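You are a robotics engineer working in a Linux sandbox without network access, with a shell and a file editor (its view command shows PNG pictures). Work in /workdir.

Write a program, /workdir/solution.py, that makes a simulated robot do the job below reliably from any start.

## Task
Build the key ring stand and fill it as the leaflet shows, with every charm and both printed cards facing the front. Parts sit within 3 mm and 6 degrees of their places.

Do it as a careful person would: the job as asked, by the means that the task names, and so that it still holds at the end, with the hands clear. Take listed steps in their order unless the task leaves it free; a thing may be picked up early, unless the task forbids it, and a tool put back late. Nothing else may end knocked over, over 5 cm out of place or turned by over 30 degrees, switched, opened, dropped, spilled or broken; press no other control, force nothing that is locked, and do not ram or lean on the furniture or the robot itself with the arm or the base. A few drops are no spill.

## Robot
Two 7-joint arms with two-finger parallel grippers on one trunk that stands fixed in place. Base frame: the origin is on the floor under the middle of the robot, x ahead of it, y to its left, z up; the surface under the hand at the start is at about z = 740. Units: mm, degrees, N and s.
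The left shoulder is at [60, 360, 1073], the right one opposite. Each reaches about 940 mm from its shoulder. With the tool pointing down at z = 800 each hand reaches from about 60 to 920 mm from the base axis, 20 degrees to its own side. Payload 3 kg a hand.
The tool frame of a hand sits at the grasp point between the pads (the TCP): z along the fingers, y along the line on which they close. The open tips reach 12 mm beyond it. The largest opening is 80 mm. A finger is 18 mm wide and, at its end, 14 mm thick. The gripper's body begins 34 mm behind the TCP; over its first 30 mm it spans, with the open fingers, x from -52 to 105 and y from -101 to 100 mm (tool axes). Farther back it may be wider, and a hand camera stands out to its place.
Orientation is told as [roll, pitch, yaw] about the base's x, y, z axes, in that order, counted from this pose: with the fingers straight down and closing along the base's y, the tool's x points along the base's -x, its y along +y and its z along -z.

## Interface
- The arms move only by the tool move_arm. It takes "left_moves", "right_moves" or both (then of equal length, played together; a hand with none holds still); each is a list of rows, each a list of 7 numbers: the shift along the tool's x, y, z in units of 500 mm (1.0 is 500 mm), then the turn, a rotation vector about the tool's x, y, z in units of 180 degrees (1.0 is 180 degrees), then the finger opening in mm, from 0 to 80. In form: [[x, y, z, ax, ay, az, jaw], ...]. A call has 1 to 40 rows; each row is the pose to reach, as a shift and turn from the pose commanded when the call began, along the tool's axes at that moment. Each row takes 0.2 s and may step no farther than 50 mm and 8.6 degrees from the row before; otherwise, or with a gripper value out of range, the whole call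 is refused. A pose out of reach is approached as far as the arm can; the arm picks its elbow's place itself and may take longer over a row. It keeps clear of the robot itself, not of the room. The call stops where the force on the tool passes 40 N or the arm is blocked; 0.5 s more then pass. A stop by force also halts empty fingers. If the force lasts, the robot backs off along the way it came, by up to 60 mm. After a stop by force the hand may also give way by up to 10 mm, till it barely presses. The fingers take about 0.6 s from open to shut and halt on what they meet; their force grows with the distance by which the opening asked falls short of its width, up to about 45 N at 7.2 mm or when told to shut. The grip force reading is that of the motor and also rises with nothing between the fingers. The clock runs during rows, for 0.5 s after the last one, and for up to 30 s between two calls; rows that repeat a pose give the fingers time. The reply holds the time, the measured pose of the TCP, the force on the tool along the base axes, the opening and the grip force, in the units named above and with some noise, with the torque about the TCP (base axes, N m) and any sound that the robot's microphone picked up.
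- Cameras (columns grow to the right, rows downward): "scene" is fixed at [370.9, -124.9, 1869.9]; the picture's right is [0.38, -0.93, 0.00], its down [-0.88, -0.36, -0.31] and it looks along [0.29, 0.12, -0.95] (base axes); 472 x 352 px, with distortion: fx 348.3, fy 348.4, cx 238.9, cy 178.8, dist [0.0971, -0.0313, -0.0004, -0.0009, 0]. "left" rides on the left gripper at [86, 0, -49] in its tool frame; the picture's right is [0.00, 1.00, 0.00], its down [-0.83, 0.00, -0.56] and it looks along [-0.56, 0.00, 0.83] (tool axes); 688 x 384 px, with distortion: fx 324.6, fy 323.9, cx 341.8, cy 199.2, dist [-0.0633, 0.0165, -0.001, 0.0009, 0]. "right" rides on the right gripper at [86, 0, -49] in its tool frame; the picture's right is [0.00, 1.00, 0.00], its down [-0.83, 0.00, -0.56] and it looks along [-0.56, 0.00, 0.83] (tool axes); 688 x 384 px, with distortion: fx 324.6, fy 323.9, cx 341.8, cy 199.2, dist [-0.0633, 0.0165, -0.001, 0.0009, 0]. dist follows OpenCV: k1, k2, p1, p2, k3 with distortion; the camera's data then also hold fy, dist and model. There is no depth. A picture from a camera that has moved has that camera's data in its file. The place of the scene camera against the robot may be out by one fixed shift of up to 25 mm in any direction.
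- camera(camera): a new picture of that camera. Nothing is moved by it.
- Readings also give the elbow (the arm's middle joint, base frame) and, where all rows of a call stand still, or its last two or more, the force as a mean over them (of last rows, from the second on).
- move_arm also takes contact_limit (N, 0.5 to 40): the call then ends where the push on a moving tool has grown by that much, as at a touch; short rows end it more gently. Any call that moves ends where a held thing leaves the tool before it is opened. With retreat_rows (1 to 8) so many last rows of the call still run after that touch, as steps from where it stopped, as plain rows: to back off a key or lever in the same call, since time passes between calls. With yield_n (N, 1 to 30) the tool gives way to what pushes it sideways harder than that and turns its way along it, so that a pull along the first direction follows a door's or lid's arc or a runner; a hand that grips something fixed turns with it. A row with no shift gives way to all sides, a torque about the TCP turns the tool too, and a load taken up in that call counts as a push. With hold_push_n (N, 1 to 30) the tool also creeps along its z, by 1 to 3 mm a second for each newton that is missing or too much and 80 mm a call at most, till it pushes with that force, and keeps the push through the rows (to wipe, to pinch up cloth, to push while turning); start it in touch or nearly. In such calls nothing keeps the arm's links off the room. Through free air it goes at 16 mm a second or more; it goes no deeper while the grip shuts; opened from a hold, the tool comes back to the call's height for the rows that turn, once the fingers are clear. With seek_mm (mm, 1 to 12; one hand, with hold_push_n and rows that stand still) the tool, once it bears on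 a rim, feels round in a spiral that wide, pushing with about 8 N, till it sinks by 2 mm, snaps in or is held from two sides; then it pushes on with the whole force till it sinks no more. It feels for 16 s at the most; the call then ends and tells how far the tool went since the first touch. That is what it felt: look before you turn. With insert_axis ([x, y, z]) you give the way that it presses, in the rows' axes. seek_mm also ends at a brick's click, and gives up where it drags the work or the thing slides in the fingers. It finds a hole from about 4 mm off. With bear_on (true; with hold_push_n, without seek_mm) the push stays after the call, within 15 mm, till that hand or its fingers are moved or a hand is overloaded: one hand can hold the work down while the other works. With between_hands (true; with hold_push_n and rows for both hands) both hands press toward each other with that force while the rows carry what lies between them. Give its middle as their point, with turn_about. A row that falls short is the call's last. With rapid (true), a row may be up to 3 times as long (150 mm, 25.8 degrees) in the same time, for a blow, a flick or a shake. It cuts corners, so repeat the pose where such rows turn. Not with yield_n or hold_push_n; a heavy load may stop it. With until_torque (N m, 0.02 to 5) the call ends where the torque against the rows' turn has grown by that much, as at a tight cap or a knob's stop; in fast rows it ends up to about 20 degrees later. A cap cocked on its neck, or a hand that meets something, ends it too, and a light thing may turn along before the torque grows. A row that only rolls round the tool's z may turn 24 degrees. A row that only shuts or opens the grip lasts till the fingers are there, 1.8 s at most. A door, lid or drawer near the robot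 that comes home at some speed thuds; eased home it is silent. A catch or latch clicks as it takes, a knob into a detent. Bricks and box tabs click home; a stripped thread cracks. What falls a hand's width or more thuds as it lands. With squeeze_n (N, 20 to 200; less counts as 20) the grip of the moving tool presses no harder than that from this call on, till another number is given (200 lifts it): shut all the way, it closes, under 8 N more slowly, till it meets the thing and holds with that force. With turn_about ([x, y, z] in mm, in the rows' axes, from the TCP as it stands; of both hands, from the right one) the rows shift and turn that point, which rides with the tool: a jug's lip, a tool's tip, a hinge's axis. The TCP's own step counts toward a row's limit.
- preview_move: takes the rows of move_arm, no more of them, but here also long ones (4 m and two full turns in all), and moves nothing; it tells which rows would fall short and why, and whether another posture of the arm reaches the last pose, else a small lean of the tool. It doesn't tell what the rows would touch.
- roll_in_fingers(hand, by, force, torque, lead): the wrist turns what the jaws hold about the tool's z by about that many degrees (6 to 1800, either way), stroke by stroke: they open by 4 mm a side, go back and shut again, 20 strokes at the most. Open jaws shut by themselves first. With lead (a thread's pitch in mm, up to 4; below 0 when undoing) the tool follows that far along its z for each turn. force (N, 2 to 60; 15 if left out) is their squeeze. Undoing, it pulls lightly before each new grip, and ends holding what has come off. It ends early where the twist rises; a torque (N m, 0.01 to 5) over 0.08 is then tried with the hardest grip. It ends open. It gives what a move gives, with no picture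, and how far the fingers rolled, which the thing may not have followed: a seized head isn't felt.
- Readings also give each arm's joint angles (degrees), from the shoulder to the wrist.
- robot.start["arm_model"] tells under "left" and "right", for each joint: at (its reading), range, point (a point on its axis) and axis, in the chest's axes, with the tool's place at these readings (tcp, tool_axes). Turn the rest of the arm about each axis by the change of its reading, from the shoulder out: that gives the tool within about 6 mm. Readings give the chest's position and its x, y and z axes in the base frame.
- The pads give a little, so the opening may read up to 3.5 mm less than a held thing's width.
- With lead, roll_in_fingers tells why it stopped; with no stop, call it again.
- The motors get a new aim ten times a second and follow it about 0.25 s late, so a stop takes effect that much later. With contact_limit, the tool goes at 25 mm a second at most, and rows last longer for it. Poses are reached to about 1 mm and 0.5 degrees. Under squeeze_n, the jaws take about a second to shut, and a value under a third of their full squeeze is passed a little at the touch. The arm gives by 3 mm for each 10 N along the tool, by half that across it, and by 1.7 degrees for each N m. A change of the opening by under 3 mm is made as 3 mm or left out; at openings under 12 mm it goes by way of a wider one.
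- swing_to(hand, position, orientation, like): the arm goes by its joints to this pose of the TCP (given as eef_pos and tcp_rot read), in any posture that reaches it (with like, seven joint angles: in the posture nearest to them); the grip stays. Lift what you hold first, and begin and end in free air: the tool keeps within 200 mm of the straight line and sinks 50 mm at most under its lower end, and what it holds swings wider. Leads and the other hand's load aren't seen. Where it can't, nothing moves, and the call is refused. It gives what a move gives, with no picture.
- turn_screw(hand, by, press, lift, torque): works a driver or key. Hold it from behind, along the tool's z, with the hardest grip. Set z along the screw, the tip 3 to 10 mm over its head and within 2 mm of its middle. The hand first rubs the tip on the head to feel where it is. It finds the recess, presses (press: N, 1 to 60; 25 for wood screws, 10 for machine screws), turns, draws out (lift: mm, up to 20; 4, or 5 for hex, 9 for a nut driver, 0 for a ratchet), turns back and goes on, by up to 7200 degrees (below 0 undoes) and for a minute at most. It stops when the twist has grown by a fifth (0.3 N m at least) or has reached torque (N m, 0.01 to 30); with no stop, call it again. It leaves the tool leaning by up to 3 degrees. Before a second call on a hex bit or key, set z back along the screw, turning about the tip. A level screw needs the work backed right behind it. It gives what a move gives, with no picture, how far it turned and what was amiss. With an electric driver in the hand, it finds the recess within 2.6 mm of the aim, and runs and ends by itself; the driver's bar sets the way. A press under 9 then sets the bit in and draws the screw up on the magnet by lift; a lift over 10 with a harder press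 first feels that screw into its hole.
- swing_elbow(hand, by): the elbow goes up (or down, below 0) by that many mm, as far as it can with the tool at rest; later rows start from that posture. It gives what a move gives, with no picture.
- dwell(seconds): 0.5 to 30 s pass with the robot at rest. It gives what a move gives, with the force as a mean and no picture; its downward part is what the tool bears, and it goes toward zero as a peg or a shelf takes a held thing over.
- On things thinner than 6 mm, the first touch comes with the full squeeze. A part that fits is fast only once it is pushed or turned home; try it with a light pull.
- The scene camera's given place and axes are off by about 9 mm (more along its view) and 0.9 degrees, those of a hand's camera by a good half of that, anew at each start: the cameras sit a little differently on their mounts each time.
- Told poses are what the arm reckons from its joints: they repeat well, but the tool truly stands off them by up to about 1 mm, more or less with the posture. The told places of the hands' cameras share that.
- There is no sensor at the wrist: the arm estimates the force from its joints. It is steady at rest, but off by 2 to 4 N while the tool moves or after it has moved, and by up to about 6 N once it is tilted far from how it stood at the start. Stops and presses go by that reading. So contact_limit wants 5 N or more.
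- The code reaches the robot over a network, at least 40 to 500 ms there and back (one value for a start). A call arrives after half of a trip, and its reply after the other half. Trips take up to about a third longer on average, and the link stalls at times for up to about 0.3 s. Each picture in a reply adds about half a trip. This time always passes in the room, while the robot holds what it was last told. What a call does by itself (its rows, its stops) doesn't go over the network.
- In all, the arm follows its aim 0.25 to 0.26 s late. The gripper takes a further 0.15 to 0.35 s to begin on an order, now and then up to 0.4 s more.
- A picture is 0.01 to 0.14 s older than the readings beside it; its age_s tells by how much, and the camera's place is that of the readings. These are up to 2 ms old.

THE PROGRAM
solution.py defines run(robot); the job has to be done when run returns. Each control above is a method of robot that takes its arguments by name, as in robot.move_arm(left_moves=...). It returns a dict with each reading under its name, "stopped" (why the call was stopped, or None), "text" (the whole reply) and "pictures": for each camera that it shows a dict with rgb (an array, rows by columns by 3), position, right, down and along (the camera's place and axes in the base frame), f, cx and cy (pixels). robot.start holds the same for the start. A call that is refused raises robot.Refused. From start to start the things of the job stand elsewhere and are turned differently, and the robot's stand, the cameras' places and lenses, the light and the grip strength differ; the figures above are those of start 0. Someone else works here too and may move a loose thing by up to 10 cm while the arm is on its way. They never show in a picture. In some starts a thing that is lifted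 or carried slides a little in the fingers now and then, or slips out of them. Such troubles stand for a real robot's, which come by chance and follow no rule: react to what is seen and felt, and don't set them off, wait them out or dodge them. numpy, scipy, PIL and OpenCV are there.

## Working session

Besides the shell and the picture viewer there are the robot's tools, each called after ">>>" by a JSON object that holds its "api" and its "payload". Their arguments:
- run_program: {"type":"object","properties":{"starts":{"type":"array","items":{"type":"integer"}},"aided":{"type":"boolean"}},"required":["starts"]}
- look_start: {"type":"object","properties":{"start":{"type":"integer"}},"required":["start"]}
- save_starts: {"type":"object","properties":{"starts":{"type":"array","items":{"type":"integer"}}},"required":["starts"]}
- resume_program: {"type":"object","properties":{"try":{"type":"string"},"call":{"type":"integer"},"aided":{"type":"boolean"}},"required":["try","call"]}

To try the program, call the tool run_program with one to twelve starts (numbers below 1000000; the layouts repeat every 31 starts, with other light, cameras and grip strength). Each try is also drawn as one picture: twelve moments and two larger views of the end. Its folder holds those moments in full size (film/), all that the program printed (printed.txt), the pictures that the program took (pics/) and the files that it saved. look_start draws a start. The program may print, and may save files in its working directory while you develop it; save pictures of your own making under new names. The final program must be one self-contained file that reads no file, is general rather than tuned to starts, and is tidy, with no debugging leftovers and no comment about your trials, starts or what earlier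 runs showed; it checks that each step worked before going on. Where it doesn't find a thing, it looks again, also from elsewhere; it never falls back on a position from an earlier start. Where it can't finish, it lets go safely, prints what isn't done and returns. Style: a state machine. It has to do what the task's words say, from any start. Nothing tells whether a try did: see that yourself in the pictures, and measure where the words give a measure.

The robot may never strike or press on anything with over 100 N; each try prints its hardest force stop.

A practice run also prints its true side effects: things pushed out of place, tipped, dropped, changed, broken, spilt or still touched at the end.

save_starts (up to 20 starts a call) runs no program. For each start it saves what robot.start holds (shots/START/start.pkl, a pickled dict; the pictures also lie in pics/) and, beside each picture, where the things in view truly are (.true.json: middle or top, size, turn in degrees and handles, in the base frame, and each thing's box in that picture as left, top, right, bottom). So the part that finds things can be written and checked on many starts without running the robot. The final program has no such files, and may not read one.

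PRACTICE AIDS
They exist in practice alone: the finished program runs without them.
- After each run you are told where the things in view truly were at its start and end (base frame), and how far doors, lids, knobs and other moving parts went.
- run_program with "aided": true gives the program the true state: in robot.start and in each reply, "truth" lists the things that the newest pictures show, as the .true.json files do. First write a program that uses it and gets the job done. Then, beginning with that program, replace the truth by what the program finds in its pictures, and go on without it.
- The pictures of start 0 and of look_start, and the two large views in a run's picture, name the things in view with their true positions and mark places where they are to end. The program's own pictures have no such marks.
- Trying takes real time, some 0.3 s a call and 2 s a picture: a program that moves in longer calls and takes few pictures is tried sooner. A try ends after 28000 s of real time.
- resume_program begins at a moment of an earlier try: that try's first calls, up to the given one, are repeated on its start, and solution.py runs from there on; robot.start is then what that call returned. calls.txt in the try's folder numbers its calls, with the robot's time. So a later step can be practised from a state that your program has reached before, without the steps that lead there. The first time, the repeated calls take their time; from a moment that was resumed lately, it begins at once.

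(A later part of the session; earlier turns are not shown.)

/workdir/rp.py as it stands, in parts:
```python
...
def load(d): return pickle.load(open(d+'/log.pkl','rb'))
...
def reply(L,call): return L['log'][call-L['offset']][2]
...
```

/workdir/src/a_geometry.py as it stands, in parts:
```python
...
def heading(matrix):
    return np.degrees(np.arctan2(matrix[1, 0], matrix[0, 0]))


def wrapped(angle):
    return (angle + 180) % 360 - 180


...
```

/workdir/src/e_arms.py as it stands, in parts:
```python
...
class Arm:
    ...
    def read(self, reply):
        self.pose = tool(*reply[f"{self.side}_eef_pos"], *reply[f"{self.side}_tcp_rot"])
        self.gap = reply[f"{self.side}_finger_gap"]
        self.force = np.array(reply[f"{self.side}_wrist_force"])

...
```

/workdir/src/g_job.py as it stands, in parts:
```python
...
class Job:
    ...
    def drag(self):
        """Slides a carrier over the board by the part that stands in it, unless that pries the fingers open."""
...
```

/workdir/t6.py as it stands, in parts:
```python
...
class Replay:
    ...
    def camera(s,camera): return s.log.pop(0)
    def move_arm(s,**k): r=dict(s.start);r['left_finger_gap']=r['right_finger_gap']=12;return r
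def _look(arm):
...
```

>>> {"api": "run_program", "payload": {"starts": [13,15,8,26]}}

```text
start 13: the program ran to its end; ended at 373 s after 241 calls; force stops 1, the hardest at 40 N; side effects: door leaf is still touched; di rail1 is still touched; picture: runs/019_start13/film.png
truly, at the start (base frame, mm): key ring stand base middle [768.0, -1.0, 759.0], turned 173.0 degrees; stepped side middle [845.0, -180.0, 802.0], turned -90.0 degrees; stepped side middle [845.0, -250.0, 802.0], turned -90.0 degrees; slotted rail middle [617.0, -304.0, 761.0], turned -99.0 degrees; slotted rail middle [679.0, -275.0, 761.0], turned -90.0 degrees; slotted rail middle [736.0, -275.0, 761.0], turned -90.0 degrees; carded pig key ring middle [709.0, 288.0, 791.0], turned -90.0 degrees; carded pig key ring middle [634.0, 352.0, 791.0], turned -90.0 degrees; carded pig key ring middle [784.0, 416.0, 791.0], turned -90.0 degrees; carded bear key ring middle [634.0, 224.0, 791.0], turned -90.0 degrees; carded bear key ring middle [784.0, 288.0, 791.0], turned -90.0 degrees; carded bear key ring middle [709.0, 416.0, 791.0], turned -90.0 degrees; carded cat key ring middle [634.0, 416.0, 791.0], turned -90.0 degrees; carded cat key ring middle [709.0, 224.0, 791.0], turned -90.0 degrees; carded cat key ring middle [784.0, 352.0, 791.0], turned -90.0 degrees; carded frog key ring middle [709.0, 352.0, 791.0], turned -90.0 degrees
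truly, at the end (base frame, mm): key ring stand base middle [698.0, -1.0, 759.0], turned -97.0 degrees; stepped side middle [689.0, -86.0, 802.0], turned -97.0 degrees; stepped side middle [708.0, 83.0, 802.0], turned -96.0 degrees; slotted rail middle [651.0, 4.0, 795.0], turned -96.0 degrees; slotted rail middle [541.0, -345.0, 1053.0], turned -180.0 degrees; slotted rail middle [737.0, -275.0, 761.0], turned -90.0 degrees; carded pig key ring middle [784.0, 416.0, 791.0], turned -90.0 degrees; carded bear key ring middle [784.0, 288.0, 791.0], turned -90.0 degrees; carded cat key ring middle [709.0, 224.0, 791.0], turned -90.0 degrees; carded cat key ring middle [784.0, 352.0, 791.0], turned -90.0 degrees; carded frog key ring middle [784.0, 224.0, 791.0], turned -90.0 degrees; sign post middle [780.0, -11.0, 849.0], turned 83.0 degrees; black sign middle [865.0, 370.0, 785.0], turned -90.0 degrees; orange price card middle [866.0, 235.0, 776.0], turned -90.0 degrees; card holder middle [753.0, 320.0, 759.0], turned -90.0 degrees
.7] gap 25.7 22.1 
    #228 349s move r n10 [685.8 -97.4 850.1] e [-0.6  9.9 18.1  0.9 -1.8  0.8] F [-14.9   2.5  31.9] gap 25.7 22.0 
    #229 352s move r n10 [686.1 -97.7 850.1] e [-0.3  9.6 18.1  0.9 -1.9  0.9] F [-12.5   3.3  30. ] gap 25.7 21.7 
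    #230 354s move r n10 [686.8 -98.5 850.4] e [ 0.4  8.8 18.4  0.8 -1.6  0.9] F [-3.9  0.4  1.9] gap 25.7 22.5 stopped in row 10 (right hand): the force on the tool passed its limit at 40 N (the readings are from after the stop); the commanded pose is now the measured one
set_in: stopped in row 10 (right hand): the force on the tool passed its limit at 40 N (the readings are from after the stop); the commanded pose is now the measured one
  [set_in]
    #231 355s move r n1 [ 686.7 -100.   850.8] e [ 0.9  0.7  3.3  0.3 -0.7  0.5] F [-0.8  0.8  5.3] gap 25.7 21.9 
    #232 356s dwel r n0 [ 686.7 -100.   850.8] e [ 0.9  0.7  3.3  0.3 -0.7  0.5] F [-0.9  0.9  5.4] gap 25.7 22.5 
    #233 cam right
      fit base [ 1.04 -0.29  0.24  0.15  0.2  -0.24]
      support base 0.92
      fit grasp [-0.04  0.01  0.05  0.01  0.07 -0.01]
      support rail 0.87
      fit grasp [-0.17  0.    0.27  0.01  0.43 -0.01]
      support rail 0.87
    #234 357s move r n1 [686.6 -99.6 850.3] e [ 0.8  2.3 10.1  0.7 -1.6  0.4] F [-8.5  0.8 18.6] gap 25.7 21.6 
    #235 359s move r n5 [686.9 -98.5 849.8] e [ 1.1  4.3 17.6  0.9 -2.4  0.5] F [-12.1   0.1  32.1] gap 25.7 21.6 
    #236 362s move r n10 [687.  -98.5 849.8] e [ 1.2  4.3 17.6  0.9 -2.4  0.5] F [-11.7   0.2  33. ] gap 25.7 22.1 
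    #237 364s move r n10 [687.2 -98.5 849.8] e [ 1.4  4.3 17.6  0.9 -2.4  0.5] F [-10.1   1.   31.7] gap 25.7 22.4 
    #238 367s move r n10 [687.4 -98.5 849.8] e [ 1.6  4.3 17.6  0.9 -2.4  0.5] F [-11.5  -0.3  31.6] gap 25.7 21.4 
    #239 368s move r n3 [ 687.1 -102.9  850.5] e [ 1.3 -0.1  2.8  0.4 -0.9  0.2] F [-0.7  0.1  7. ] gap 25.7 21.9 
set_in: the rail 2 does not go in
  [finish]
    #240 369s move l n1 [ 440.   343.9 1059.4] e [ 0.  -1.1 -0.6  0.4  0.2  0.1] F [ 0.6 -1.6  0.8] gap 23.8 0.0 
    #241 373s move r n12 [ 440.1 -345.4 1058.7] e [ 0.1 -0.4 -1.3  0.3  0.   0.2] F [ 0.3 -0.2 -0.8] gap 25.7 22.1 
not done: rail 2, rail 3, sign, price card, yellow key ring in row 1, blue key ring in row 1, red key ring in row 1, white key ring in row 1, red key ring in row 2, red key ring in row 3, white key ring in row 3, white key ring in row 2, blue key ring in row 2, blue key ring in row 3, yellow key ring in row 3, yellow key ring in row 2
END 372.8

start 15: the program ran to its end; ended at 580 s after 373 calls; force stops 0; side effects: di sign is still touched; picture: runs/019_start15/film.png
truly, at the start (base frame, mm): key ring stand base middle [660.0, -18.0, 759.0], turned -178.0 degrees; stepped side middle [795.0, -230.0, 802.0], turned -90.0 degrees; stepped side middle [795.0, -300.0, 802.0], turned -90.0 degrees; slotted rail middle [572.0, -325.0, 761.0], turned -90.0 degrees; slotted rail middle [629.0, -325.0, 761.0], turned -90.0 degrees; slotted rail middle [686.0, -325.0, 761.0], turned -90.0 degrees; carded pig key ring middle [659.0, 238.0, 791.0], turned -90.0 degrees; carded pig key ring middle [584.0, 302.0, 791.0], turned -90.0 degrees; carded pig key ring middle [734.0, 366.0, 791.0], turned -90.0 degrees; carded bear key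 ring middle [584.0, 174.0, 791.0], turned -90.0 degrees; carded bear key ring middle [734.0, 238.0, 791.0], turned -90.0 degrees; carded bear key ring middle [659.0, 366.0, 791.0], turned -90.0 degrees; carded cat key ring middle [584.0, 366.0, 791.0], turned -90.0 degrees; carded cat key ring middle [659.0, 174.0, 791.0], turned -90.0 degrees; carded cat key ring middle [734.0, 302.0, 791.0], turned -90.0 degrees; carded frog key ring middle [659.0, 302.0, 791.0], turned -90.0 degrees
truly, at the end (base frame, mm): key ring stand base middle [665.0, -4.0, 759.0], turned -92.0 degrees; stepped side middle [662.0, -89.0, 802.0], turned -92.0 degrees; stepped side middle [667.0, 81.0, 802.0], turned -92.0 degrees; slotted rail middle [664.0, -4.0, 823.0], turned 88.0 degrees; slotted rail middle [712.0, -6.0, 851.0], turned -92.0 degrees; slotted rail middle [616.0, -3.0, 795.0], turned -92.0 degrees; carded pig key ring middle [658.0, 238.0, 791.0], turned -90.0 degrees; carded pig key ring middle [583.0, 302.0, 791.0], turned -90.0 degrees; carded pig key ring middle [733.0, 366.0, 791.0], turned -90.0 degrees; carded bear key ring middle [583.0, 174.0, 791.0], turned -90.0 degrees; carded bear key ring middle [733.0, 238.0, 791.0], turned -90.0 degrees; carded bear key ring middle [658.0, 366.0, 791.0], turned -90.0 degrees; carded cat key ring middle [583.0, 366.0, 791.0], turned -90.0 degrees; carded cat key ring middle [658.0, 174.0, 791.0], turned -90.0 degrees; carded cat key ring middle [733.0, 302.0, 791.0], turned -90.0 degrees; carded frog key ring middle [658.0, 302.0, 791.0], turned -90.0 degrees
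ove l n5 [747.3  14.5 998.3] e [ 1.5  2.6  2.3 -0.4 -0.2  0.1] F [-1.8 -0.2  2.4] gap 1.3 25.3 
    #359 554s move l n10 [747.1  14.3 998.8] e [ 1.3  2.4  2.8 -0.4 -0.2  0.1] F [ 0.9 -1.3  1.7] gap 1.3 25.0 
    #360 557s move l n10 [747.1  14.4 998.6] e [ 1.3  2.5  2.6 -0.4 -0.2  0.1] F [-0.4 -1.4  1.8] gap 1.3 24.9 
    #361 560s move l n10 [747.3  14.4 998.2] e [ 1.5  2.5  2.2 -0.4 -0.2  0.1] F [-1.9 -0.8  0.3] gap 1.3 25.2 
    #362 561s move l n3 [ 747.6   14.7 1014.6] e [ 1.8  2.8  3.1 -0.4 -0.2  0.1] F [-0.1 -0.8  1.8] gap 1.3 24.9 
set_in: the sign does not go in
  [set_in]
    #363 562s move l n1 [ 748.5   17.5 1014.4] e [ 1.5  2.9  2.9 -0.5 -0.1  0.4] F [ 0.3 -0.7  2.2] gap 1.3 25.0 
    #364 563s dwel l n0 [ 748.6   17.7 1014.3] e [ 1.6  3.1  2.8 -0.5 -0.1  0.4] F [ 0.4 -0.5  1.9] gap 1.3 24.8 
    #365 cam left
      fit base [-0.01  0.08  0.26 -0.15  0.01  0.01]
      support base 0.96
      fit post [ 0.01  0.03 -0.1  -0.03  0.1   0.42]
      support post 0.88
      fit post [-1.32  0.18  3.93 -0.36 -2.98  0.44]
      support post 0.68
      fit grasp [ 0.08  0.   -0.02  0.02  0.09  0.  ]
      support sign 0.95
      fit grasp [-0.12  0.01  0.84  0.03  0.97 -0.  ]
      support sign 0.95
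    #366 565s move l n3 [ 747.5   14.5 1006.7] e [ 1.9  2.8  2.8 -0.3 -0.2  0.5] F [ 0.1 -0.2 -0.1] gap 1.3 24.8 
    #367 566s move l n5 [746.6  14.6 998.9] e [ 1.2  2.7  3.  -0.3 -0.2  0.5] F [-1.6 -1.5  1.2] gap 1.3 24.5 
    #368 569s move l n10 [746.3  14.6 998.8] e [ 0.9  2.7  2.9 -0.3 -0.2  0.5] F [-0.3 -1.9  0.8] gap 1.3 24.9 
    #369 572s move l n10 [747.   14.6 998.9] e [ 1.6  2.7  3.  -0.3 -0.2  0.5] F [-1.5 -2.7 -0.2] gap 1.3 24.7 
    #370 574s move l n10 [746.6  14.7 998.4] e [ 1.2  2.8  2.5 -0.3 -0.2  0.5] F [-2.1 -2.2  1.6] gap 1.3 25.0 
    #371 576s move l n3 [ 746.5   14.6 1014.5] e [ 1.1  2.7  3.1 -0.3 -0.2  0.4] F [-0.6 -1.5  0.5] gap 1.3 25.0 
set_in: the sign does not go in
  [finish]
    #372 579s move l n13 [ 439.   345.8 1060.2] e [-1.   0.8  0.2 -0.2 -0.3  0.5] F [-1.  -2.4  2.5] gap 1.3 24.9 
    #373 580s move r n1 [ 440.2 -344.2 1060.3] e [ 0.2  0.8  0.3  0.   0.1 -0.1] F [-0.1 -2.4 -0.2] gap 37.8 0.1 
not done: sign, price card, yellow key ring in row 1, blue key ring in row 1, red key ring in row 1, white key ring in row 1, red key ring in row 2, red key ring in row 3, white key ring in row 3, white key ring in row 2, blue key ring in row 2, blue key ring in row 3, yellow key ring in row 3, yellow key ring in row 2
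END 579.9

start 8: the program ran to its end; ended at 702 s after 485 calls; force stops 0; side effects: none; picture: runs/019_start8/film.png
truly, at the start (base frame, mm): key ring stand base middle [723.0, -91.0, 759.0], turned -97.0 degrees; stepped side middle [845.0, -280.0, 802.0], turned -90.0 degrees; stepped side middle [845.0, -350.0, 802.0], turned -90.0 degrees; slotted rail middle [613.0, -379.0, 761.0], turned -100.0 degrees; slotted rail middle [679.0, -375.0, 761.0], turned -90.0 degrees; slotted rail middle [736.0, -375.0, 761.0], turned -90.0 degrees; carded pig key ring middle [709.0, 188.0, 791.0], turned -90.0 degrees; carded pig key ring middle [634.0, 252.0, 791.0], turned -90.0 degrees; carded pig key ring middle [784.0, 316.0, 791.0], turned -90.0 degrees; carded bear key ring middle [634.0, 124.0, 791.0], turned -90.0 degrees; carded bear key ring middle [784.0, 188.0, 791.0], turned -90.0 degrees; carded bear key ring middle [709.0, 316.0, 791.0], turned -90.0 degrees; carded cat key ring middle [634.0, 316.0, 791.0], turned -90.0 degrees; carded cat key ring middle [709.0, 124.0, 791.0], turned -90.0 degrees; carded cat key ring middle [784.0, 252.0, 791.0], turned -90.0 degrees; carded frog key ring middle [709.0, 252.0, 791.0], turned -90.0 degrees
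truly, at the end (base frame, mm): key ring stand base middle [670.0, -51.0, 759.0], turned -92.0 degrees; stepped side middle [667.0, -136.0, 802.0], turned -92.0 degrees; stepped side middle [673.0, 34.0, 802.0], turned -92.0 degrees; slotted rail middle [622.0, -49.0, 795.0], turned -92.0 degrees; slotted rail middle [670.0, -51.0, 823.0], turned 88.0 degrees; slotted rail middle [718.0, -53.0, 851.0], turned -92.0 degrees; carded pig key ring middle [719.0, 33.0, 885.0], turned -92.0 degrees; carded pig key ring middle [618.0, 37.0, 829.0], turned -92.0 degrees; carded pig key ring middle [667.0, 34.0, 857.0], turned -92.0 degrees; carded bear key ring middle [616.0, -20.0, 829.0], turned -92.0 degrees; carded bear key ring middle [712.0, -24.0, 885.0], turned -92.0 degrees; carded bear key ring middle [664.0, -22.0, 857.0], turned -92.0 degrees; carded cat key ring middle [614.0, -76.0, 829.0], turned -92.0 degrees; carded cat key ring middle [663.0, -80.0, 857.0], turned -92.0 degrees; carded cat key ring middle [711.0, -80.0, 885.0], turned -92.0 degrees; carded frog key ring middle [709.0, -138.0, 885.0], turned -92.0 degrees
2  0.58 -0.18  0.01 -0.12  0.01]
      support red 0.89
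      fit red [ 0.08  0.59 -0.67  0.02 -0.39  0.32]
      support red 0.98
INSPECT red key ring in row 1 [-0.2  0.6 -0.2  0.  -0.1  0. ] 0.89
      fit white [ 0.22  0.21  0.03 -0.02  0.01  0.04]
      support white 0.93
      fit white [ 0.45  0.27  0.14  0.04 -0.37  0.37]
      support white 0.94
INSPECT white key ring in row 1 [ 0.2  0.2  0.  -0.   0.   0. ] 0.93
      fit red [ 0.4  -0.64  0.31  0.09  0.12 -0.01]
      support red 0.93
      fit red [ 0.24 -0.51  0.56  0.47  0.1  -0.  ]
      support red 0.9
INSPECT red key ring in row 2 [ 0.4 -0.6  0.3  0.1  0.1 -0. ] 0.93
      fit red [ 0.1   0.42  0.02 -0.03  0.01  0.01]
      support red 0.99
      fit red [ 0.16  0.43  0.04 -0.06 -0.06  0.15]
      support red 0.99
INSPECT red key ring in row 3 [ 0.1  0.4  0.  -0.   0.   0. ] 0.99
      fit white [ 0.33 -0.71  0.62  0.04  0.13 -0.  ]
      support white 0.86
      fit white [ 0.03 -0.58  1.1   0.38  0.21  0.01]
      support white 0.86
INSPECT white key ring in row 3 [ 0.3 -0.7  0.6  0.   0.1 -0. ] 0.86
      fit white [ 0.52 -0.43  0.41  0.04  0.15  0.03]
      support white 0.86
      fit white [ 0.49 -0.38  0.5   0.31  0.33  0.35]
      support white 0.86
INSPECT white key ring in row 2 [ 0.5 -0.4  0.4  0.   0.2  0. ] 0.86
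      fit blue [ 0.42  0.24  0.43 -0.05  0.15  0.  ]
      support blue 0.89
      fit blue [-0.09  0.09  1.08 -0.2  -0.25 -0.09]
      support blue 0.87
INSPECT blue key ring in row 2 [ 0.4  0.2  0.4 -0.   0.1  0. ] 0.89
      fit blue [-0.19 -0.12 -0.23  0.04 -0.07 -0.01]
      support blue 0.95
      fit blue [ 0.04 -0.11  1.6  -0.01  0.01  0.01]
      support blue 0.92
INSPECT blue key ring in row 3 [-0.2 -0.1 -0.2  0.  -0.1 -0. ] 0.95
      fit yellow [ 0.22 -0.49  0.06  0.08  0.06 -0.01]
      support yellow 0.45
      fit yellow [ 0.62  0.04  3.1   1.84  1.15 -0.23]
      support yellow 0.82
INSPECT yellow key ring in row 3 [ 0.6  0.   3.1  1.8  1.1 -0.2] 0.67
      fit yellow [ 0.09 -0.66 -0.11  0.13  0.04 -0.02]
      support yellow 0.87
      fit yellow [ 0.36 -0.32  1.6   0.64  0.65  0.06]
      support yellow 0.91
INSPECT yellow key ring in row 2 [ 0.1 -0.7 -0.1  0.1  0.  -0. ] 0.87
  [finish]
    #484 701s move l n10 [ 438.9  344.8 1059.9] e [-1.1 -0.2 -0.1 -0.2 -0.1  0.2] F [ 0.7 -1.9  0.1] gap 14.3 0.1 
    #485 702s move r n1 [ 440.  -344.8 1059.9] e [ 0.   0.2 -0.1  0.1 -0.1  0.2] F [-0.1  0.7 -0.9] gap 14.3 0.0 
the stand is built and filled
END 702.1

start 26: the program ran to its end; ended at 523 s after 317 calls; force stops 0; side effects: none; picture: runs/019_start26/film.png
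truly, at the start (base frame, mm): key ring stand base middle [685.0, -22.0, 759.0], turned 106.0 degrees; stepped side middle [795.0, -230.0, 802.0], turned -90.0 degrees; stepped side middle [795.0, -300.0, 802.0], turned -90.0 degrees; slotted rail middle [572.0, -325.0, 761.0], turned -90.0 degrees; slotted rail middle [617.0, -343.0, 761.0], turned 91.0 degrees; slotted rail middle [690.0, -366.0, 761.0], turned -90.0 degrees; carded pig key ring middle [659.0, 238.0, 791.0], turned -90.0 degrees; carded pig key ring middle [584.0, 302.0, 791.0], turned -90.0 degrees; carded pig key ring middle [734.0, 366.0, 791.0], turned -90.0 degrees; carded bear key ring middle [584.0, 174.0, 791.0], turned -90.0 degrees; carded bear key ring middle [734.0, 238.0, 791.0], turned -90.0 degrees; carded bear key ring middle [659.0, 366.0, 791.0], turned -90.0 degrees; carded cat key ring middle [584.0, 366.0, 791.0], turned -90.0 degrees; carded cat key ring middle [659.0, 174.0, 791.0], turned -90.0 degrees; carded cat key ring middle [734.0, 302.0, 791.0], turned -90.0 degrees; carded frog key ring middle [659.0, 302.0, 791.0], turned -90.0 degrees
truly, at the end (base frame, mm): key ring stand base middle [662.0, -7.0, 759.0], turned -91.0 degrees; stepped side middle [660.0, -92.0, 802.0], turned -91.0 degrees; stepped side middle [664.0, 78.0, 802.0], turned -91.0 degrees; slotted rail middle [662.0, -7.0, 823.0], turned -91.0 degrees; slotted rail middle [710.0, -8.0, 851.0], turned 89.0 degrees; slotted rail middle [614.0, -6.0, 795.0], turned -91.0 degrees; carded pig key ring middle [672.0, 232.0, 791.0], turned -89.0 degrees; carded pig key ring middle [609.0, 80.0, 829.0], turned -91.0 degrees; carded pig key ring middle [745.0, 361.0, 791.0], turned -89.0 degrees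; carded bear key ring middle [608.0, 23.0, 829.0], turned -91.0 degrees; carded bear key ring middle [751.0, 233.0, 791.0], turned -89.0 degrees; carded bear key ring middle [671.0, 360.0, 791.0], turned -89.0 degrees; carded cat key ring middle [596.0, 358.0, 791.0], turned -89.0 degrees; carded cat key ring middle [673.0, 168.0, 791.0], turned -89.0 degrees; carded cat key ring middle [746.0, 297.0, 791.0], turned -89.0 degrees; carded frog key ring middle [671.0, 296.0, 791.0], turned -89.0 degrees
1  0.   0.4] gap 1.2 37.0 
    #301 496s move r n5 [615.1  23.8 862.7] e [ 0.5  0.8  4.7 -0.4 -0.1  0.2] F [-2.1 -1.3 11.2] gap 1.2 37.4 
    #302 498s move r n3 [615.4  24.  862.6] e [ 0.8  1.   8.1 -0.4 -0.2  0.2] F [-2.4 -0.7 16.9] gap 1.2 37.1 
    #303 499s move r n1 [614.7  23.1 862.8] e [ 0.1  0.1  0.5 -0.2 -0.   0.2] F [0.  0.3 1.5] gap 1.2 36.9 
    #304 500s move r n1 [614.6  23.1 862.4] e [ 0.   0.1  0.1 -0.2 -0.1  0.2] F [-0.9  0.4  0. ] gap 13.9 0.0 
    #305 501s move r n3 [615.1  23.  892.5] e [ 0.6  0.1  0.2 -0.1 -0.1  0.2] F [ 0.1  0.1 -0.6] gap 13.9 0.1 
  [check]
    #306 503s dwel r n0 [614.   23.1 892.6] e [-0.5  0.2  0.3 -0.2 -0.   0.2] F [-0.5  0.4 -0.9] gap 13.9 0.1 
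    #307 cam right
      fit base [ 0.06  0.04  0.59  0.05 -0.15 -0.03]
      support base 0.94
      fit blue [-0.21 -0.57 -0.18  0.04  0.54 -0.16]
      support blue 0.47
      fit blue [ 0.06  0.53  1.19  0.27 -1.48  0.09]
      support blue 0.94
blue key ring in row 1 is in
  [choose]
PLAN @307 left red -> red key ring in row 1 [  0.   0.  52.   0. -90.]
  [take]
    #308 507s move r n13 [ 439.5 -345.  1059.4] e [-0.5  0.  -0.6  0.2 -0.1 -0.1] F [0.4 0.5 0.6] gap 13.9 0.0 
    #309 510s move l n13 [604.4 358.  853.4] e [ 4.6 -1.1 -0.5 -0.3  0.1 -0.1] F [-0.5 -3.3 -1.2] gap 13.9 0.1 
    #310 511s dwel l n0 [604.1 357.8 853.7] e [ 4.3 -1.3 -0.2 -0.3  0.1  0. ] F [-0.2 -3.1 -1.2] gap 13.9 0.1 
    #311 cam left
      fit card rack [ 1.08 -0.58  1.13  0.06 -0.26 -0.06]
      support card rack 0.87
    #312 514s move l n5 [608.9 357.1 836.1] e [ 7.9 -1.2 12.9 -0.2 -0.6  0.1] F [-0.4 -3.7 25.9] gap 13.9 0.4 
    #313 515s move l n1 [609.3 356.7 835.3] e [ 8.3 -1.6 12.1  0.1 -0.9  0.2] F [ 0.6 -1.6 23.5] gap 0.0 28.2 
    #314 517s move l n1 [610.  356.9 836.8] e [ 9.  -1.4 13.6  0.1 -0.9  0.2] F [ 0.3 -3.3  0.3] gap 13.9 0.0 
    #315 519s move l n3 [605.3 357.1 852.6] e [ 4.4 -1.1 -0.6  0.1  0.1  0.2] F [ 1.8 -3.4 -1.2] gap 13.9 0.3 
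take: the fingers did not close on the red
  [finish]
    #316 522s move l n13 [ 443.8  343.6 1059.9] e [ 3.8 -1.4 -0.1 -0.2 -0.1  0.2] F [ 2.6 -2.7 -0.7] gap 13.9 0.1 
    #317 523s move r n1 [ 440.5 -344.8 1059.9] e [ 0.5  0.2 -0.1  0.   0.   0. ] F [-0.7  0.5  1. ] gap 13.9 0.2 
not done: red key ring in row 1, white key ring in row 1, red key ring in row 2, red key ring in row 3, white key ring in row 3, white key ring in row 2, blue key ring in row 2, blue key ring in row 3, yellow key ring in row 3, yellow key ring in row 2
END 523.1
```

```bash
cd /workdir; python brief.py runs/019_start{13,15,8,26} | cut -c1-260; python -c "
import pickle,numpy as np
for d in (13,15,8,26):
    L=pickle.load(open(f'runs/019_start{d}/log.pkl','rb'))['log'];print(d)
    last=None
    for i,(n,k,r) in enumerate(L):
        if n=='camera':continue
        t=[l for l in r.get('text','').split('\n') if 'leant' in l or 'touch' in l]
        if t and (last is None or i>last+25): print(' ',i,t,r['left_eef_pos'],r['left_elbow'],r['left_joint angles']);last=i
    E=np.array([r['left_elbow'] for n,k,r in L if n!='camera']);print('  elbow y max',E[:,1].max(),E[E[:,1].argmax()],E[-1])
"
```

```text
== runs/019_start13
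@25 right side -> right side 26s t0.94 s1.00 G0.78 c0.96
@43 left side -> drag 62s t0.92 [drag] d0.34 [search] s0.23(d5) s0.18(d5)
@66 left side -> drag 98s t0.94 [drag] d0.55(d5) [search] s0.84(d11) s0.44(d11)
@87 left side -> drag 131s t0.95 [drag] d0.44(d7) [search] !!gap 24.0 0.1 stopped in row 13 (left hand): the arm was blocked; the commanded pose is now the measured one | search: stopped in row 13 (left hand): the arm was blocked; the commanded pose is now the
@99 left side -> drag 153s t0.49(d7) [search] s0.92(d13) s0.47(d13)
@105 left side -> drag 160s t0.94 [drag] d0.53 [search] !!gap 24.2 0.0 stopped in row 13 (left hand): the arm was blocked; the commanded pose is now the measured one | search: stopped in row 13 (left hand): the arm was blocked; the commanded pose is now the me
@116 left side -> drag 177s t0.56 [search] s0.93(d10) s0.48(d10)
@122 left side -> drag 185s t0.95 [drag] d0.39 [search] s0.79(d16) s0.41(d16)
@143 left side -> drag 215s t0.94 [drag] d0.60(d6) [search] !!gap 23.8 0.0 stopped in row 14 (left hand): the arm was blocked (forearm on something outside); the commanded  | search: stopped in row 14 (left hand): the arm was blocked (forearm on something outs
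@155 right post -> post 236s !!gap 23.8 0.1 stopped in row 3 (left hand): the arm was blocked (forearm on something outside); the commanded p | take: stopped in row 3 (left hand): the arm was blocked (forearm on something outside); the commanded pose is now th
@156 right post -> post 237s !!gap 23.8 0.0 stopped in row 1 (left hand): the arm was blocked (forearm on something outside); the commanded p | take: stopped in row 1 (left hand): the arm was blocked (forearm on something outside); the commanded pose is now th
@157 right post -> post 239s !!gap 23.8 0.0 stopped in row 1 (left hand): the arm was blocked (forearm on something outside); the commanded p | take: stopped in row 1 (left hand): the arm was blocked (forearm on something outside); the commanded pose is now th
@158 right post -> post 241s !!gap 23.8 0.1 stopped in row 1 (left hand): the arm was blocked; the commanded pose is now the measured one | take: stopped in row 1 (left hand): the arm was blocked; the commanded pose is now the measured one
@159 right post -> post 242s t0.94 s0.51 [search] s0.80(d12) s0.39(d12) s0.97 G0.83 c0.94
@182 right side -> left side 275s t0.96 s0.99 G0.89 c0.95
@199 right rail -> rail 1 302s t1.00 s0.97 G0.91 c0.97
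@216 right rail -> rail 2 327s t1.00 s0.92 G0.87 o o o !!gap 25.7 22.5 stopped in row 10 (right hand): the force on the tool passed its limit at 40 N (the readings are | set_in: stopped in row 10 (right hand): the force on the tool passed its limit at 40 N (th
== runs/019_start15
@25 right side -> right side 27s t0.94 s1.00 G0.94 c0.96
@43 left side -> drag 62s t0.93 [drag] d0.96(d10)
@54 left side -> drag 81s t0.95 [drag] d0.41 [search] s0.84(d14) s0.48(d14)
@75 left side -> drag 108s t0.94 [drag] d0.44(d5) [search] s0.87(d14) s0.51(d14)
@96 left side -> drag 140s t0.96 [drag] d0.58(d5) [search] s0.89(d14) s0.51(d14)
@117 left side -> drag 173s t0.98 [drag] d0.42(d4) [search] !!gap 23.8 0.1 stopped in row 11 (left hand): the arm was blocked (forearm on something outside); the commanded  | search: stopped in row 11 (left hand): the arm was blocked (forearm on something outs
@128 left side -> drag 193s t0.74(d5) [search] s0.92(d13) s0.49(d13)
@134 left side -> drag 200s t0.97 [drag] d0.45(d4) [search] s0.84(d14) s0.44(d14)
@155 left side -> drag 230s t0.95 [drag] d0.43(d4) [search] s0.84(d14) s0.49(d14)
@176 left side -> drag 262s t0.96 [drag] d0.96(d7)
@187 left side -> drag 280s t0.93 [drag] d0.97(d5)
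@197 right post -> post 290s t0.96 s0.95 G0.89 c0.97
@215 right side -> left side 318s t0.96 s0.99 G0.90 c0.95
@232 right rail -> rail 1 345s t0.61(d6) [search] s0.98
@238 right rail -> rail 1 356s t1.00 s0.95 G0.94 c0.98
@255 right rail -> rail 2 382s t1.00 s0.96 G0.86 SLID1.00(1.6,-1.2,-1.3) c0.93
@272 right rail -> rail 3 414s t1.00
@275 right rail -> rail 3 418s t1.00 s0.93 G0.93 c0.93
@292 left sign -> sign 441s t0.93 s0.95 G0.93 o o o | set_in: the sign does not go in s0.95 G0.88 o o o | set_in: the sign does not go in s0.95 G0.83 o o o | set_in: the sign does not go in s0.95 G0.82 o o o | set_in: the sign does not go in s0.96 G0.90 o o o 
== runs/019_start8
@25 right side -> right side 24s t0.94 s1.00 G0.89 c0.96
@43 right side -> drag 58s t0.96 [drag] d0.95(d5)
@54 right post -> post 70s t0.93 s0.94 G0.93 c0.91
@71 right side -> left side 94s t0.96 s0.89 G0.91 c0.94
@88 right rail -> rail 1 119s t0.99 s0.98 G0.97 c0.96
@105 right rail -> rail 2 142s t0.99 s0.94 G0.92 c0.96
@122 right rail -> rail 3 173s t0.99 s0.95 G0.92 o c0.95
@140 left white -> drag 198s t0.93 [drag] d0.94
@151 left sign -> sign 214s t0.92 s0.95 G0.52 c0.96
@168 left price card -> price card 239s t0.91 s1.00 G0.80 c1.00
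@185 left yellow -> yellow r1 266s t0.90 s0.97 G0.98 c0.94
@202 left blue -> blue r1 288s t0.95 s0.98 G0.95 c0.94
@219 left red -> red r1 309s t0.94 s0.97 G0.93 c0.93
@236 left white -> white r1 333s t0.94 s0.95 G0.96 c0.91
@253 right red -> white r2 355s t0.91 s0.92 G0.74 c0.88
@271 right red -> red r2 383s t0.88 s0.80 G0.71 c0.84
@288 left red -> white r2 408s t0.97 s0.81 G0.97 c0.84
@306 right red -> red r3 436s t0.86 s0.86 G0.67 c0.83
@324 left white -> white r2 463s t0.97 s0.82 G0.80 c0.91
@342 right white -> white r3 492s t0.87 s0.89 G0.89 c0.90
@360 left white -> white r2 517s t0.97 s0.83 G0.82 c0.95
@378 left blue -> yellow r2 543s t0.97 s0.88 G0.91 c0.88
@395 left blue -> blue r2 566s t0.88 s0.90 G0.99 c0.89
@412 left blue -> yellow r2 591s t0.98 s0.89 G0.92 c0.87
@429 left blue -> blue r3 618s t0.86 s0.85 G0.87 c0.92
@446 left yellow -> yellow r3 643s t0.98 s0.90 G0.87 c0.87
@463 left yellow -> yellow r2 669s t0.98 s0.87 G0.96 c0.86 [inspect] i0.87 | INSPECT right side [-0.1 -0.3 -0. 0. -0. 0.] 0.92 | INSPECT left side [-0.1 -0.5 -0.1 0. -0.1 0.1] 0.75 | INSPECT post [-0.2 0. -0.6 0.1 -0.3 0.] 0.95 | INSPECT rail 1 [-0.1 0.5 0.2 -
== runs/019_start26
@25 right side -> right side 30s t0.95 s1.00 G0.88 c0.94
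@43 left side -> drag 73s t0.95 [drag] !!gap 23.9 0.0 left hand out of reach, approached as far as the arm can: row 1 (row 1: the arm can't take that p | drag: out of reach
@53 left side -> drag 102s t0.31(d10) [search] s0.25(d20) s0.21(d20)
@59 left side -> drag 109s t0.95 [drag] !!gap 24.5 0.2 left hand out of reach, approached as far as the arm can: row 1 (row 1: the arm can't take that p | drag: out of reach
@66 left side -> drag 123s t0.37 [search] s0.20(d5) s0.19(d5)
@72 left side -> drag 130s t0.95 [drag] d0.96(d7)
@86 left side -> drag 155s t0.96 [drag] d0.98(d3)
@96 right post -> post 167s t0.89(d13)
@100 right post -> post 175s t0.91 s0.96 G0.87 c0.96
@117 right side -> left side 200s t0.96 s0.96 G0.94 c0.96
@134 right rail -> rail 1 229s t0.43 [search] s0.98(d14)
@140 right rail -> rail 1 241s t1.00 s0.96 G0.96 c0.97
@157 right rail -> rail 2 269s t1.00 s0.94 G0.90 c0.95
@174 right rail -> rail 3 295s t1.00 s0.99 G0.93 c0.99
@191 left sign -> sign 321s t0.91(d7)
@195 left sign -> sign 330s t0.90 s0.95 G0.94 c0.95
@212 left price card -> price card 354s t0.95 s0.98 G0.91 c0.99
@229 left yellow -> yellow r1 380s t0.91 | take: the fingers did not close on the yellow
@236 left yellow -> yellow r1 392s t0.87 | take: the fingers did not close on the yellow
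@243 left yellow -> yellow r1 403s t0.90 | take: the fingers did not close on the yellow
@250 left yellow -> yellow r1 414s t0.87 s0.94 G0.97 c0.92
@267 left blue -> blue r1 438s t0.95 | take: the fingers did not close on the blue
@274 left blue -> blue r1 450s t0.91 | take: the fingers did not close on the blue
@281 left blue -> blue r1 461s t0.96 | take: the fingers did not close on the blue
@288 right blue -> blue r1 472s t0.84 s0.96 G0.94 c0.94
@307 left red -> red r1 503s t0.87 | take: the fingers did not close on the red [finish] | not done: red key ring in row 1, white key ring in row 1, red key ring in row 2, red key ring in row 3, white key ring in row 3, white key ring in row | END 523.1
13
  99 ['the left forearm leant on something, up to 85 N'] [451.1, 317.2, 1044.3] [33.0, 528.9, 1351.1] [-120.5, 39.5, 130.6, 147.3, -33.1, 64.4, 30.7]
  155 ['the left forearm leant on something, up to 75 N'] [465.5, 296.7, 1034.8] [62.1, 532.0, 1351.3] [-112.4, 38.1, 124.9, 145.2, -34.8, 63.1, 35.6]
  183 ['the left forearm leant on something, up to 5 N'] [441.1, 341.9, 1059.3] [10.1, 538.9, 1341.8] [-124.8, 43.1, 132.6, 147.4, -33.0, 68.3, 30.1]
  209 ['the left forearm leant on something, up to 8 N'] [441.0, 341.6, 1059.3] [10.1, 538.9, 1341.8] [-124.6, 43.2, 132.5, 147.4, -33.1, 68.3, 30.2]
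  235 ['the left forearm leant on something, up to 24 N'] [440.2, 341.0, 1059.3] [10.9, 538.7, 1342.0] [-124.5, 43.2, 132.4, 147.4, -33.1, 68.4, 30.2]
  elbow y max 541.1 [  49.9  541.1 1343.9] [  10.   539.  1341.1]
15
  128 ['the left forearm leant on something, up to 71 N'] [483.4, 236.4, 1004.8] [114.1, 492.1, 1367.2] [-98.8, 29.3, 116.9, 142.4, -32.3, 56.3, 33.2]
  elbow y max 492.1 [ 114.1  492.1 1367.2] [ -13.9  222.  1360. ]
8
  elbow y max 420.0 [ -18.  420. 1384.] [ -17.9  419.1 1385.1]
26
  elbow y max 399.8 [ -13.9  399.8 1388.9] [ -16.   374.2 1389.8]
```

```bash
cd /workdir; python -c "
import pickle,numpy as np
np.set_printoptions(precision=0,suppress=True,linewidth=200)
def show(d,lo,hi):
    L=pickle.load(open(f'runs/019_start{d}/log.pkl','rb'))['log'];print(d);last=None
    for i,(n,k,r) in enumerate(L):
        if n=='camera' or not lo<=i<=hi:continue
        J=np.array(r['left_joint angles'])
        if last is None or abs(J-last).max()>12:
            print(' ',i,np.array(r['left_eef_pos']),round(r['left_tcp_rot'][2]),'elb',np.array(r['left_elbow']),'J',J,[l[-22:] for l in r.get('text','').split('\n') if 'leant' in l] or '');last=J
show(13,0,100);show(15,120,310);show(26,0,260)
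"; grep -n "out of reach" runs/019_start26/printed.txt | cut -c1-420 | head -2
```

```text
13
  0 [ 526.  396. 1052.] 0 elb [  72.  363. 1399.] J [ -3. -12.  -1. 136.  -0.  57.  -4.] 
  1 [ 540.  245. 1040.] 0 elb [ 100.  344. 1397.] J [  4.  -7.   9. 132.   1.  56.  12.] 
  6 [ 690.  150. 1010.] 50 elb [ 255.  309. 1330.] J [11. 24.  8. 96. -4. 61. 70.] 
  11 [ 690.  150. 1010.] -20 elb [ 259.  323. 1329.] J [ 4. 24. 18. 96. -8. 61.  3.] 
  16 [ 690.  151. 1010.] -90 elb [ 265.  339. 1326.] J [ -5.  26.  27.  96. -13.  62. -64.] 
  21 [ 690.  150. 1010.] -160 elb [ 274.  362. 1320.] J [ -15.   29.   40.   95.  -20.   63. -130.] 
  26 [ 440.  345. 1060.] 0 elb [ -19.  270. 1377.] J [-29. -33.  29. 149.  18.  62. -13.] 
  45 [684.  11. 838.] -97 elb [ 353.  307. 1208.] J [  0.  54.  38.  84. -37.  56. -49.] 
  51 [653. -20. 809.] -63 elb [ 346.  279. 1208.] J [  7.  53.  32.  86. -33.  51. -12.] 
  56 [ 439.  345. 1060.] 0 elb [ -21.  284. 1380.] J [-25. -32.  25. 149.  15.  61. -10.] 
  61 [ 680.   19. 1029.] 0 elb [ 302.  309. 1287.] J [ -0.  37.  40.  80. -24.  72.  42.] 
  64 [ 702.  321. 1030.] 0 elb [ 243.  406. 1340.] J [-30.  23.  38. 100. -15.  63.  13.] 
  67 [653. -20. 839.] -78 elb [ 353.  308. 1208.] J [ -1.  54.  43.  87. -42.  56. -23.] 
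  72 [631. -15. 809.] -66 elb [ 350.  306. 1213.] J [  0.  53.  40.  92. -42.  51. -10.] 
  77 [ 440.  345. 1060.] 0 elb [ -16.  241. 1368.] J [-37. -36.  37. 148.  23.  64. -17.] 
  82 [ 660.   18. 1029.] 0 elb [ 303.  333. 1290.] J [ -9.  38.  52.  85. -31.  72.  47.] 
  85 [ 701.  321. 1030.] 0 elb [ 247.  442. 1327.] J [-43.  29.  55.  99. -25.  66.  19.] 
  88 [631. -14. 839.] -74 elb [ 357.  336. 1207.] J [ -8.  56.  52.  92. -50.  58. -14.] 
  93 [617. -24. 809.] -59 elb [ 359.  324. 1200.] J [ -5.  57.  48.  93. -50.  54.   3.] 
  94 [644. -53. 809.] -32 elb [ 360.  288. 1180.] J [  3.  60.  44.  82. -46.  57.  26.] 
  99 [ 451.  317. 1044.] -2 elb [  33.  529. 1351.] J [-120.   40.  131.  147.  -33.   64.   31.] [' something, up to 85 N']
  100 [644. -54. 839.] -31 elb [ 235.  120. 1209.] J [-116.  -53.  143.   84.   36.   55.  -14.] 
15
  121 [616. -96. 809.] -48 elb [ 358.  271. 1172.] J [  6.  62.  46.  81. -48.  58.  15.] 
  123 [ 626. -103.  809.] -30 elb [ 356.  258. 1165.] J [  8.  63.  44.  77. -46.  59.  31.] 
  128 [ 483.  236. 1005.] -8 elb [ 114.  492. 1367.] J [-99.  29. 117. 142. -32.  56.  33.] [' something, up to 71 N']
  129 [ 629. -102.  843.] -29 elb [ 351.  261. 1184.] J [  8.  59.  45.  78. -44.  61.  30.] [' something, up to 16 N']
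  132 [ 621.  -28. 1033.] 0 elb [ 291.  317. 1299.] J [ -6.  36.  52.  88. -30.  70.  52.] 
  135 [ 628. -102.  842.] -39 elb [ 352.  263. 1181.] J [  7.  60.  46.  77. -45.  61.  21.] 
  140 [ 642. -109.  813.] -20 elb [ 354.  244. 1157.] J [ 12.  64.  42.  71. -43.  60.  38.] 
  145 [ 439.  345. 1060.] 0 elb [ -15.  228. 1362.] J [-40. -38.  39. 148.  26.  65. -19.] 
  150 [ 621.  -28. 1032.] 0 elb [ 175.  143. 1288.] J [-101.  -40.  121.   88.   35.   72.   16.] 
  153 [ 652.  271. 1032.] 0 elb [ 188.  230. 1344.] J [-110.  -26.  111.  110.   28.   64.  -10.] 
  156 [ 642. -105.  842.] -30 elb [ 234.  104. 1178.] J [-114.  -60.  139.   73.   41.   61.   -9.] 
  161 [ 678. -118.  812.] -4 elb [ 269.  113. 1115.] J [-120.  -72.  137.   55.   45.   66.   18.] 
  166 [ 439.  346. 1059.] 0 elb [ -13.  220. 1359.] J [-42. -39.  41. 148.  27.  66. -20.] 
  171 [ 635.  -32. 1033.] 0 elb [ 187.  138. 1276.] J [-104.  -43.  121.   83.   37.   75.   15.] 
  174 [ 652.  271. 1031.] 0 elb [ 188.  224. 1341.] J [-109.  -27.  109.  109.   29.   64.  -11.] 
  177 [ 678. -116.  842.] -14 elb [ 265.  113. 1135.] J [-120.  -68.  136.   58.   44.   68.    8.] 
  183 [662. -90. 814.] 0 elb [ 244.  102. 1152.] J [-115.  -65.  136.   70.   46.   61.   17.] 
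  198 [ 438.  346. 1060.] 0 elb [ -13.  212. 1355.] J [-44. -40.  42. 148.  28.  66. -21.] 
  294 [814. 342. 843.] -90 elb [ 361.  443. 1169.] J [-26.  62.  42.  70. -41.  62. -71.] 
  300 [ 749.   18. 1014.] -91 elb [ 348.  286. 1207.] J [  3.  55.  47.  55. -37.  82. -52.] 
26
  0 [ 447.  294. 1028.] 0 elb [   4.  357. 1395.] J [  5. -24.   5. 150.   3.  54.   8.] 
  1 [ 540.  245. 1040.] 0 elb [ 100.  345. 1397.] J [  5.  -7.   8. 132.   1.  55.  12.] 
  6 [ 690.  151. 1010.] 50 elb [ 254.  308. 1330.] J [12. 24.  8. 96. -3. 61. 71.] 
  11 [ 690.  150. 1010.] -20 elb [ 259.  322. 1329.] J [ 4. 24. 17. 96. -8. 61.  3.] 
  16 [ 690.  150. 1010.] -90 elb [ 265.  338. 1326.] J [ -4.  26.  26.  96. -13.  62. -64.] 
  21 [ 690.  150. 1010.] -160 elb [ 272.  356. 1321.] J [ -12.   28.   37.   95.  -18.   63. -130.] 
  26 [ 440.  345. 1060.] 0 elb [ -19.  269. 1377.] J [-29. -33.  30. 149.  18.  62. -12.] 
  45 [663.  61. 838.] -164 elb [ 332.  324. 1250.] J [  -2.   44.   32.   97.  -30.   48. -120.] 
  50 [621.  40. 810.] -144 elb [ 324.  304. 1257.] J [  4.  42.  28. 103. -29.  41. -97.] 
  51 [594.   9. 810.] -116 elb [ 310.  277. 1266.] J [ 11.  40.  23. 105. -24.  40. -68.] 
  52 [582. -28. 809.] -89 elb [ 303.  247. 1260.] J [ 19.  41.  19. 102. -18.  42. -41.] 
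  57 [ 625.  -33. 1030.] 0 elb [ 244.  246. 1317.] J [29. 27.  7. 87. -3. 66. 37.] 
  60 [584. -29. 840.] -105 elb [ 295.  258. 1275.] J [ 16.  38.  22. 103. -20.  42. -56.] 
  65 [579. -67. 810.] -80 elb [ 299.  223. 1248.] J [ 25.  44.  16.  96. -16.  44. -31.] 
  70 [ 615.  -51. 1030.] 0 elb [ 240.  238. 1317.] J [32. 27.  5. 87. -3. 66. 38.] 
  73 [582. -65. 839.] -96 elb [ 295.  235. 1263.] J [ 22.  40.  19.  98. -18.  45. -46.] 
  78 [591. -59. 809.] -82 elb [ 302.  225. 1246.] J [ 25.  44.  15.  96. -16.  43. -34.] 
  79 [605. -96. 809.] -55 elb [ 300.  196. 1221.] J [ 31.  49.  10.  86. -11.  47.  -9.] 
  80 [ 634. -122.  809.] -28 elb [ 303.  172. 1183.] J [36. 56.  5. 72. -6. 53. 15.] 
  81 [ 673. -132.  809.] -1 elb [ 312.  160. 1127.] J [38. 66.  1. 53. -1. 62. 38.] 
  82 [663. -93. 810.] 0 elb [ 308.  177. 1180.] J [36. 56.  1. 70. -0. 53. 37.] 
  97 [ 444.  343. 1059.] 0 elb [ -14.  400. 1389.] J [ 16. -29. -13. 149.  -7.  60.   8.] 
  193 [819. 339. 843.] -90 elb [ 364.  339. 1190.] J [  6.  54.  -6.  69.   6.  57. -91.] 
  202 [ 748.    9. 1010.] -91 elb [ 318.  224. 1220.] J [ 29.  49.  -3.  54.   2.  77. -65.] 
  213 [826. 182. 832.] -89 elb [ 369.  280. 1143.] J [ 16.  63.  -5.  55.   5.  62. -78.] 
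  219 [579.  -7. 822.] -91 elb [ 263.  215. 1284.] J [ 36.  35.  -0. 108.   1.  37. -56.] 
  230 [601. 295. 853.] -89 elb [ 241.  325. 1343.] J [ 14.  20.  -7. 128.   5.  32. -86.] 
  237 [680. 230. 854.] -89 elb [ 286.  301. 1301.] J [ 16.  31.  -4. 109.   4.  40. -79.] 
  244 [752. 361. 853.] -89 elb [ 326.  349. 1262.] J [  4.  40.  -4.  94.   4.  46. -91.] 
  251 [603. 304. 852.] -89 elb [ 243.  337. 1342.] J [  8.  20.  -2. 128.   2.  31. -84.] 
  257 [622.  87. 882.] -91 elb [ 258.  271. 1317.] J [ 23.  27.   3. 110.  -2.  43. -64.] 
88:    #53 102s move l n1 [579.5 -27.7 809. ] e [-5.5  3.4 -0.3  0.8  1.7 -3.4] F [ 0.7 -2.3  1. ] gap 23.9 0.0  left hand out of reach, approached as far as the arm can: row 1 (row 1: the arm can't take that pose from this posture; short by 0.0 mm and 4.0 degrees)
89:drag: out of reach
```

```bash
cd /workdir; sed -n 80,89p runs/019_start26/printed.txt | cut -c1-200; python - <<'E'
from rp import *
for d in ('018_start13','019_start13','019_start15','019_start26','019_start8','018_start5'):
    L=load('runs/'+d);S=L['snaps'];ks=sorted(S);print(d)
    txt=open(f'runs/{d}/printed.txt').read()
    for m in re.finditer(r'PLAN @(\d+) (\w+) side -> drag(.*?)(?=PLAN)',txt,re.S):
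        if '[drag]' not in m[3]: continue
        c0=int(m[1]);side=m[2];body=m[3].split('[drag]')[1].split('[')
        calls=[int(x) for x in re.findall(r'#(\d+) \S+ move',m[3].split('[drag]')[1].split('dwel')[0])]
        nxt=[k for k in ks if k>c0][0]
        b0=S[c0]['parts'][0][2];b1=S[nxt]['parts'][0][2]
        r0=reply(L,calls[0]-1);off=r0[side+'_tcp_rot'][2]-heading(b0)
        print(' ',c0,'base %.0f -> %.1f'%(heading(b0),heading(b1)),'g0',r0[side+'_finger_gap'],'M0',r0[side+'_moment'][2],[(round(wrapped(reply(L,c)[side+'_tcp_rot'][2]-off),1),reply(L,c)[side+'_finger_gap'],reply(L,c)[side+'_moment'][2]) for c in calls[:-1] if reply(L,c)[side+'_finger_gap']<20])
E
```

```text
      fit side [-0.46 -0.02  0.35 -0.03  0.31  0.05]
      support side 0.84
    #48 91s move l n5 [663.9  60.4 809.3] e [ 0.5  0.5 -0.3 -0.2  0.2 -0. ] F [ 0.4 -2.8  0.1] gap 23.9 0.1 
    #49 93s move l n1 [663.7  59.8 809.4] e [ 0.3 -0.1 -0.2  0.1  0.   0.1] F [ 0.  -3.1  0.1] gap 8.4 37.1 
  [drag]
    #50 95s move l n7 [621.3  39.9 809.5] e [-0.1  0.1  0.2  0.1  0.  -0.7] F [ 1.3 -1.3  0.9] gap 8.7 37.1 
    #51 97s move l n7 [593.9   9.3 809.5] e [-0.5  0.4  0.2  0.   0.2 -0.7] F [-1.8  1.4  1.5] gap 8.7 36.9 
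    #52 99s move l n7 [581.7 -27.9 808.8] e [-3.3  3.2 -0.5  0.5  1.3 -1.3] F [-11.3   9.6   5.8] gap 13.6 36.8 
    #53 102s move l n1 [579.5 -27.7 809. ] e [-5.5  3.4 -0.3  0.8  1.7 -3.4] F [ 0.7 -2.3  1. ] gap 23.9 0.0  left hand out of reach, approached as far as the arm can: row 1 (row 1: the arm can't take
drag: out of reach
018_start13
  43 base -97 -> -15.5 g0 8.8 M0 -0.09 [(np.float64(-0.9), 13.2, -0.39)]
  57 base -16 -> -8.3 g0 8.8 M0 0.02 [(np.float64(-0.7), 10.6, -0.25)]
  70 base -8 -> -1.1 g0 8.8 M0 0.08 [(np.float64(-0.1), 8.8, -0.08)]
019_start13
  43 base -97 -> -77.4 g0 8.8 M0 0.08 [(np.float64(-89.6), 9.5, -0.28), (np.float64(-62.6), 13.0, -0.49)]
  66 base -77 -> -73.9 g0 8.8 M0 0.07 [(np.float64(-66.2), 10.6, -0.24)]
  87 base -74 -> -31.1 g0 8.8 M0 0.13 [(np.float64(-59.1), 9.9, -0.41), (np.float64(-31.9), 11.0, -0.48)]
  105 base -40 -> -21.9 g0 8.8 M0 0.13 [(np.float64(-22.5), 10.1, -0.51)]
  122 base -29 -> -15.2 g0 8.8 M0 -0.09 [(np.float64(-4.4), 11.2, -0.39)]
  143 base -15 -> 0.0 g0 8.8 M0 0.0 [(np.float64(-0.5), 9.9, -0.13), (np.float64(-0.6), 9.9, -0.48)]
019_start15
  43 base -88 -> -75.0 g0 8.6 M0 0.08 [(np.float64(-68.5), 9.9, -0.4)]
  54 base -75 -> -65.7 g0 8.6 M0 -0.03 [(np.float64(-56.1), 11.2, -0.38)]
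  75 base -66 -> -56.8 g0 8.6 M0 0.01 [(np.float64(-47.1), 11.2, -0.37)]
  96 base -57 -> -48.1 g0 8.6 M0 0.19 [(np.float64(-38.6), 11.0, -0.42)]
  117 base -48 -> -29.6 g0 8.6 M0 0.0 [(np.float64(-30.2), 10.9, -0.36)]
  134 base -39 -> -29.9 g0 8.6 M0 0.11 [(np.float64(-20.2), 11.0, -0.49)]
  155 base -30 -> -14.0 g0 8.6 M0 -0.08 [(np.float64(-4.4), 11.0, -0.49)]
  176 base -14 -> -3.2 g0 8.6 M0 -0.05 [(np.float64(-0.3), 9.4, -0.33), (np.float64(-0.2), 9.1, -0.29)]
  187 base -3 -> -1.8 g0 8.6 M0 0.1 [(np.float64(-0.2), 8.6, -0.21)]
019_start26
  43 base -164 -> -87.8 g0 8.4 M0 -0.07 [(np.float64(-144.4), 8.7, -0.55), (np.float64(-116.4), 8.7, -0.62), (np.float64(-89.1), 13.6, -1.01)]
  59 base -105 -> -77.6 g0 8.7 M0 -0.01 [(np.float64(-79.4), 13.6, -1.04)]
  72 base -96 -> -0.8 g0 8.7 M0 -0.09 [(np.float64(-81.8), 9.6, -0.57), (np.float64(-55.0), 8.7, -0.54), (np.float64(-27.8), 8.7, -0.57), (np.float64(-0.8), 8.7, -0.5), (np.float64(-0.4), 8.7, -0.2)]
  86 base -1 -> -1.1 g0 8.4 M0 0.03 [(np.float64(-0.4), 8.4, -0.22)]
019_start8
  43 base -7 -> -1.9 g0 8.4 M0 0.11 [(np.float64(-0.4), 8.8, -0.41), (np.float64(-0.7), 8.8, -0.32)]
018_start5
  43 base 104 -> 1.9 g0 8.5 M0 0.1 [(np.float64(0.8), 8.7, 0.42)]
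```

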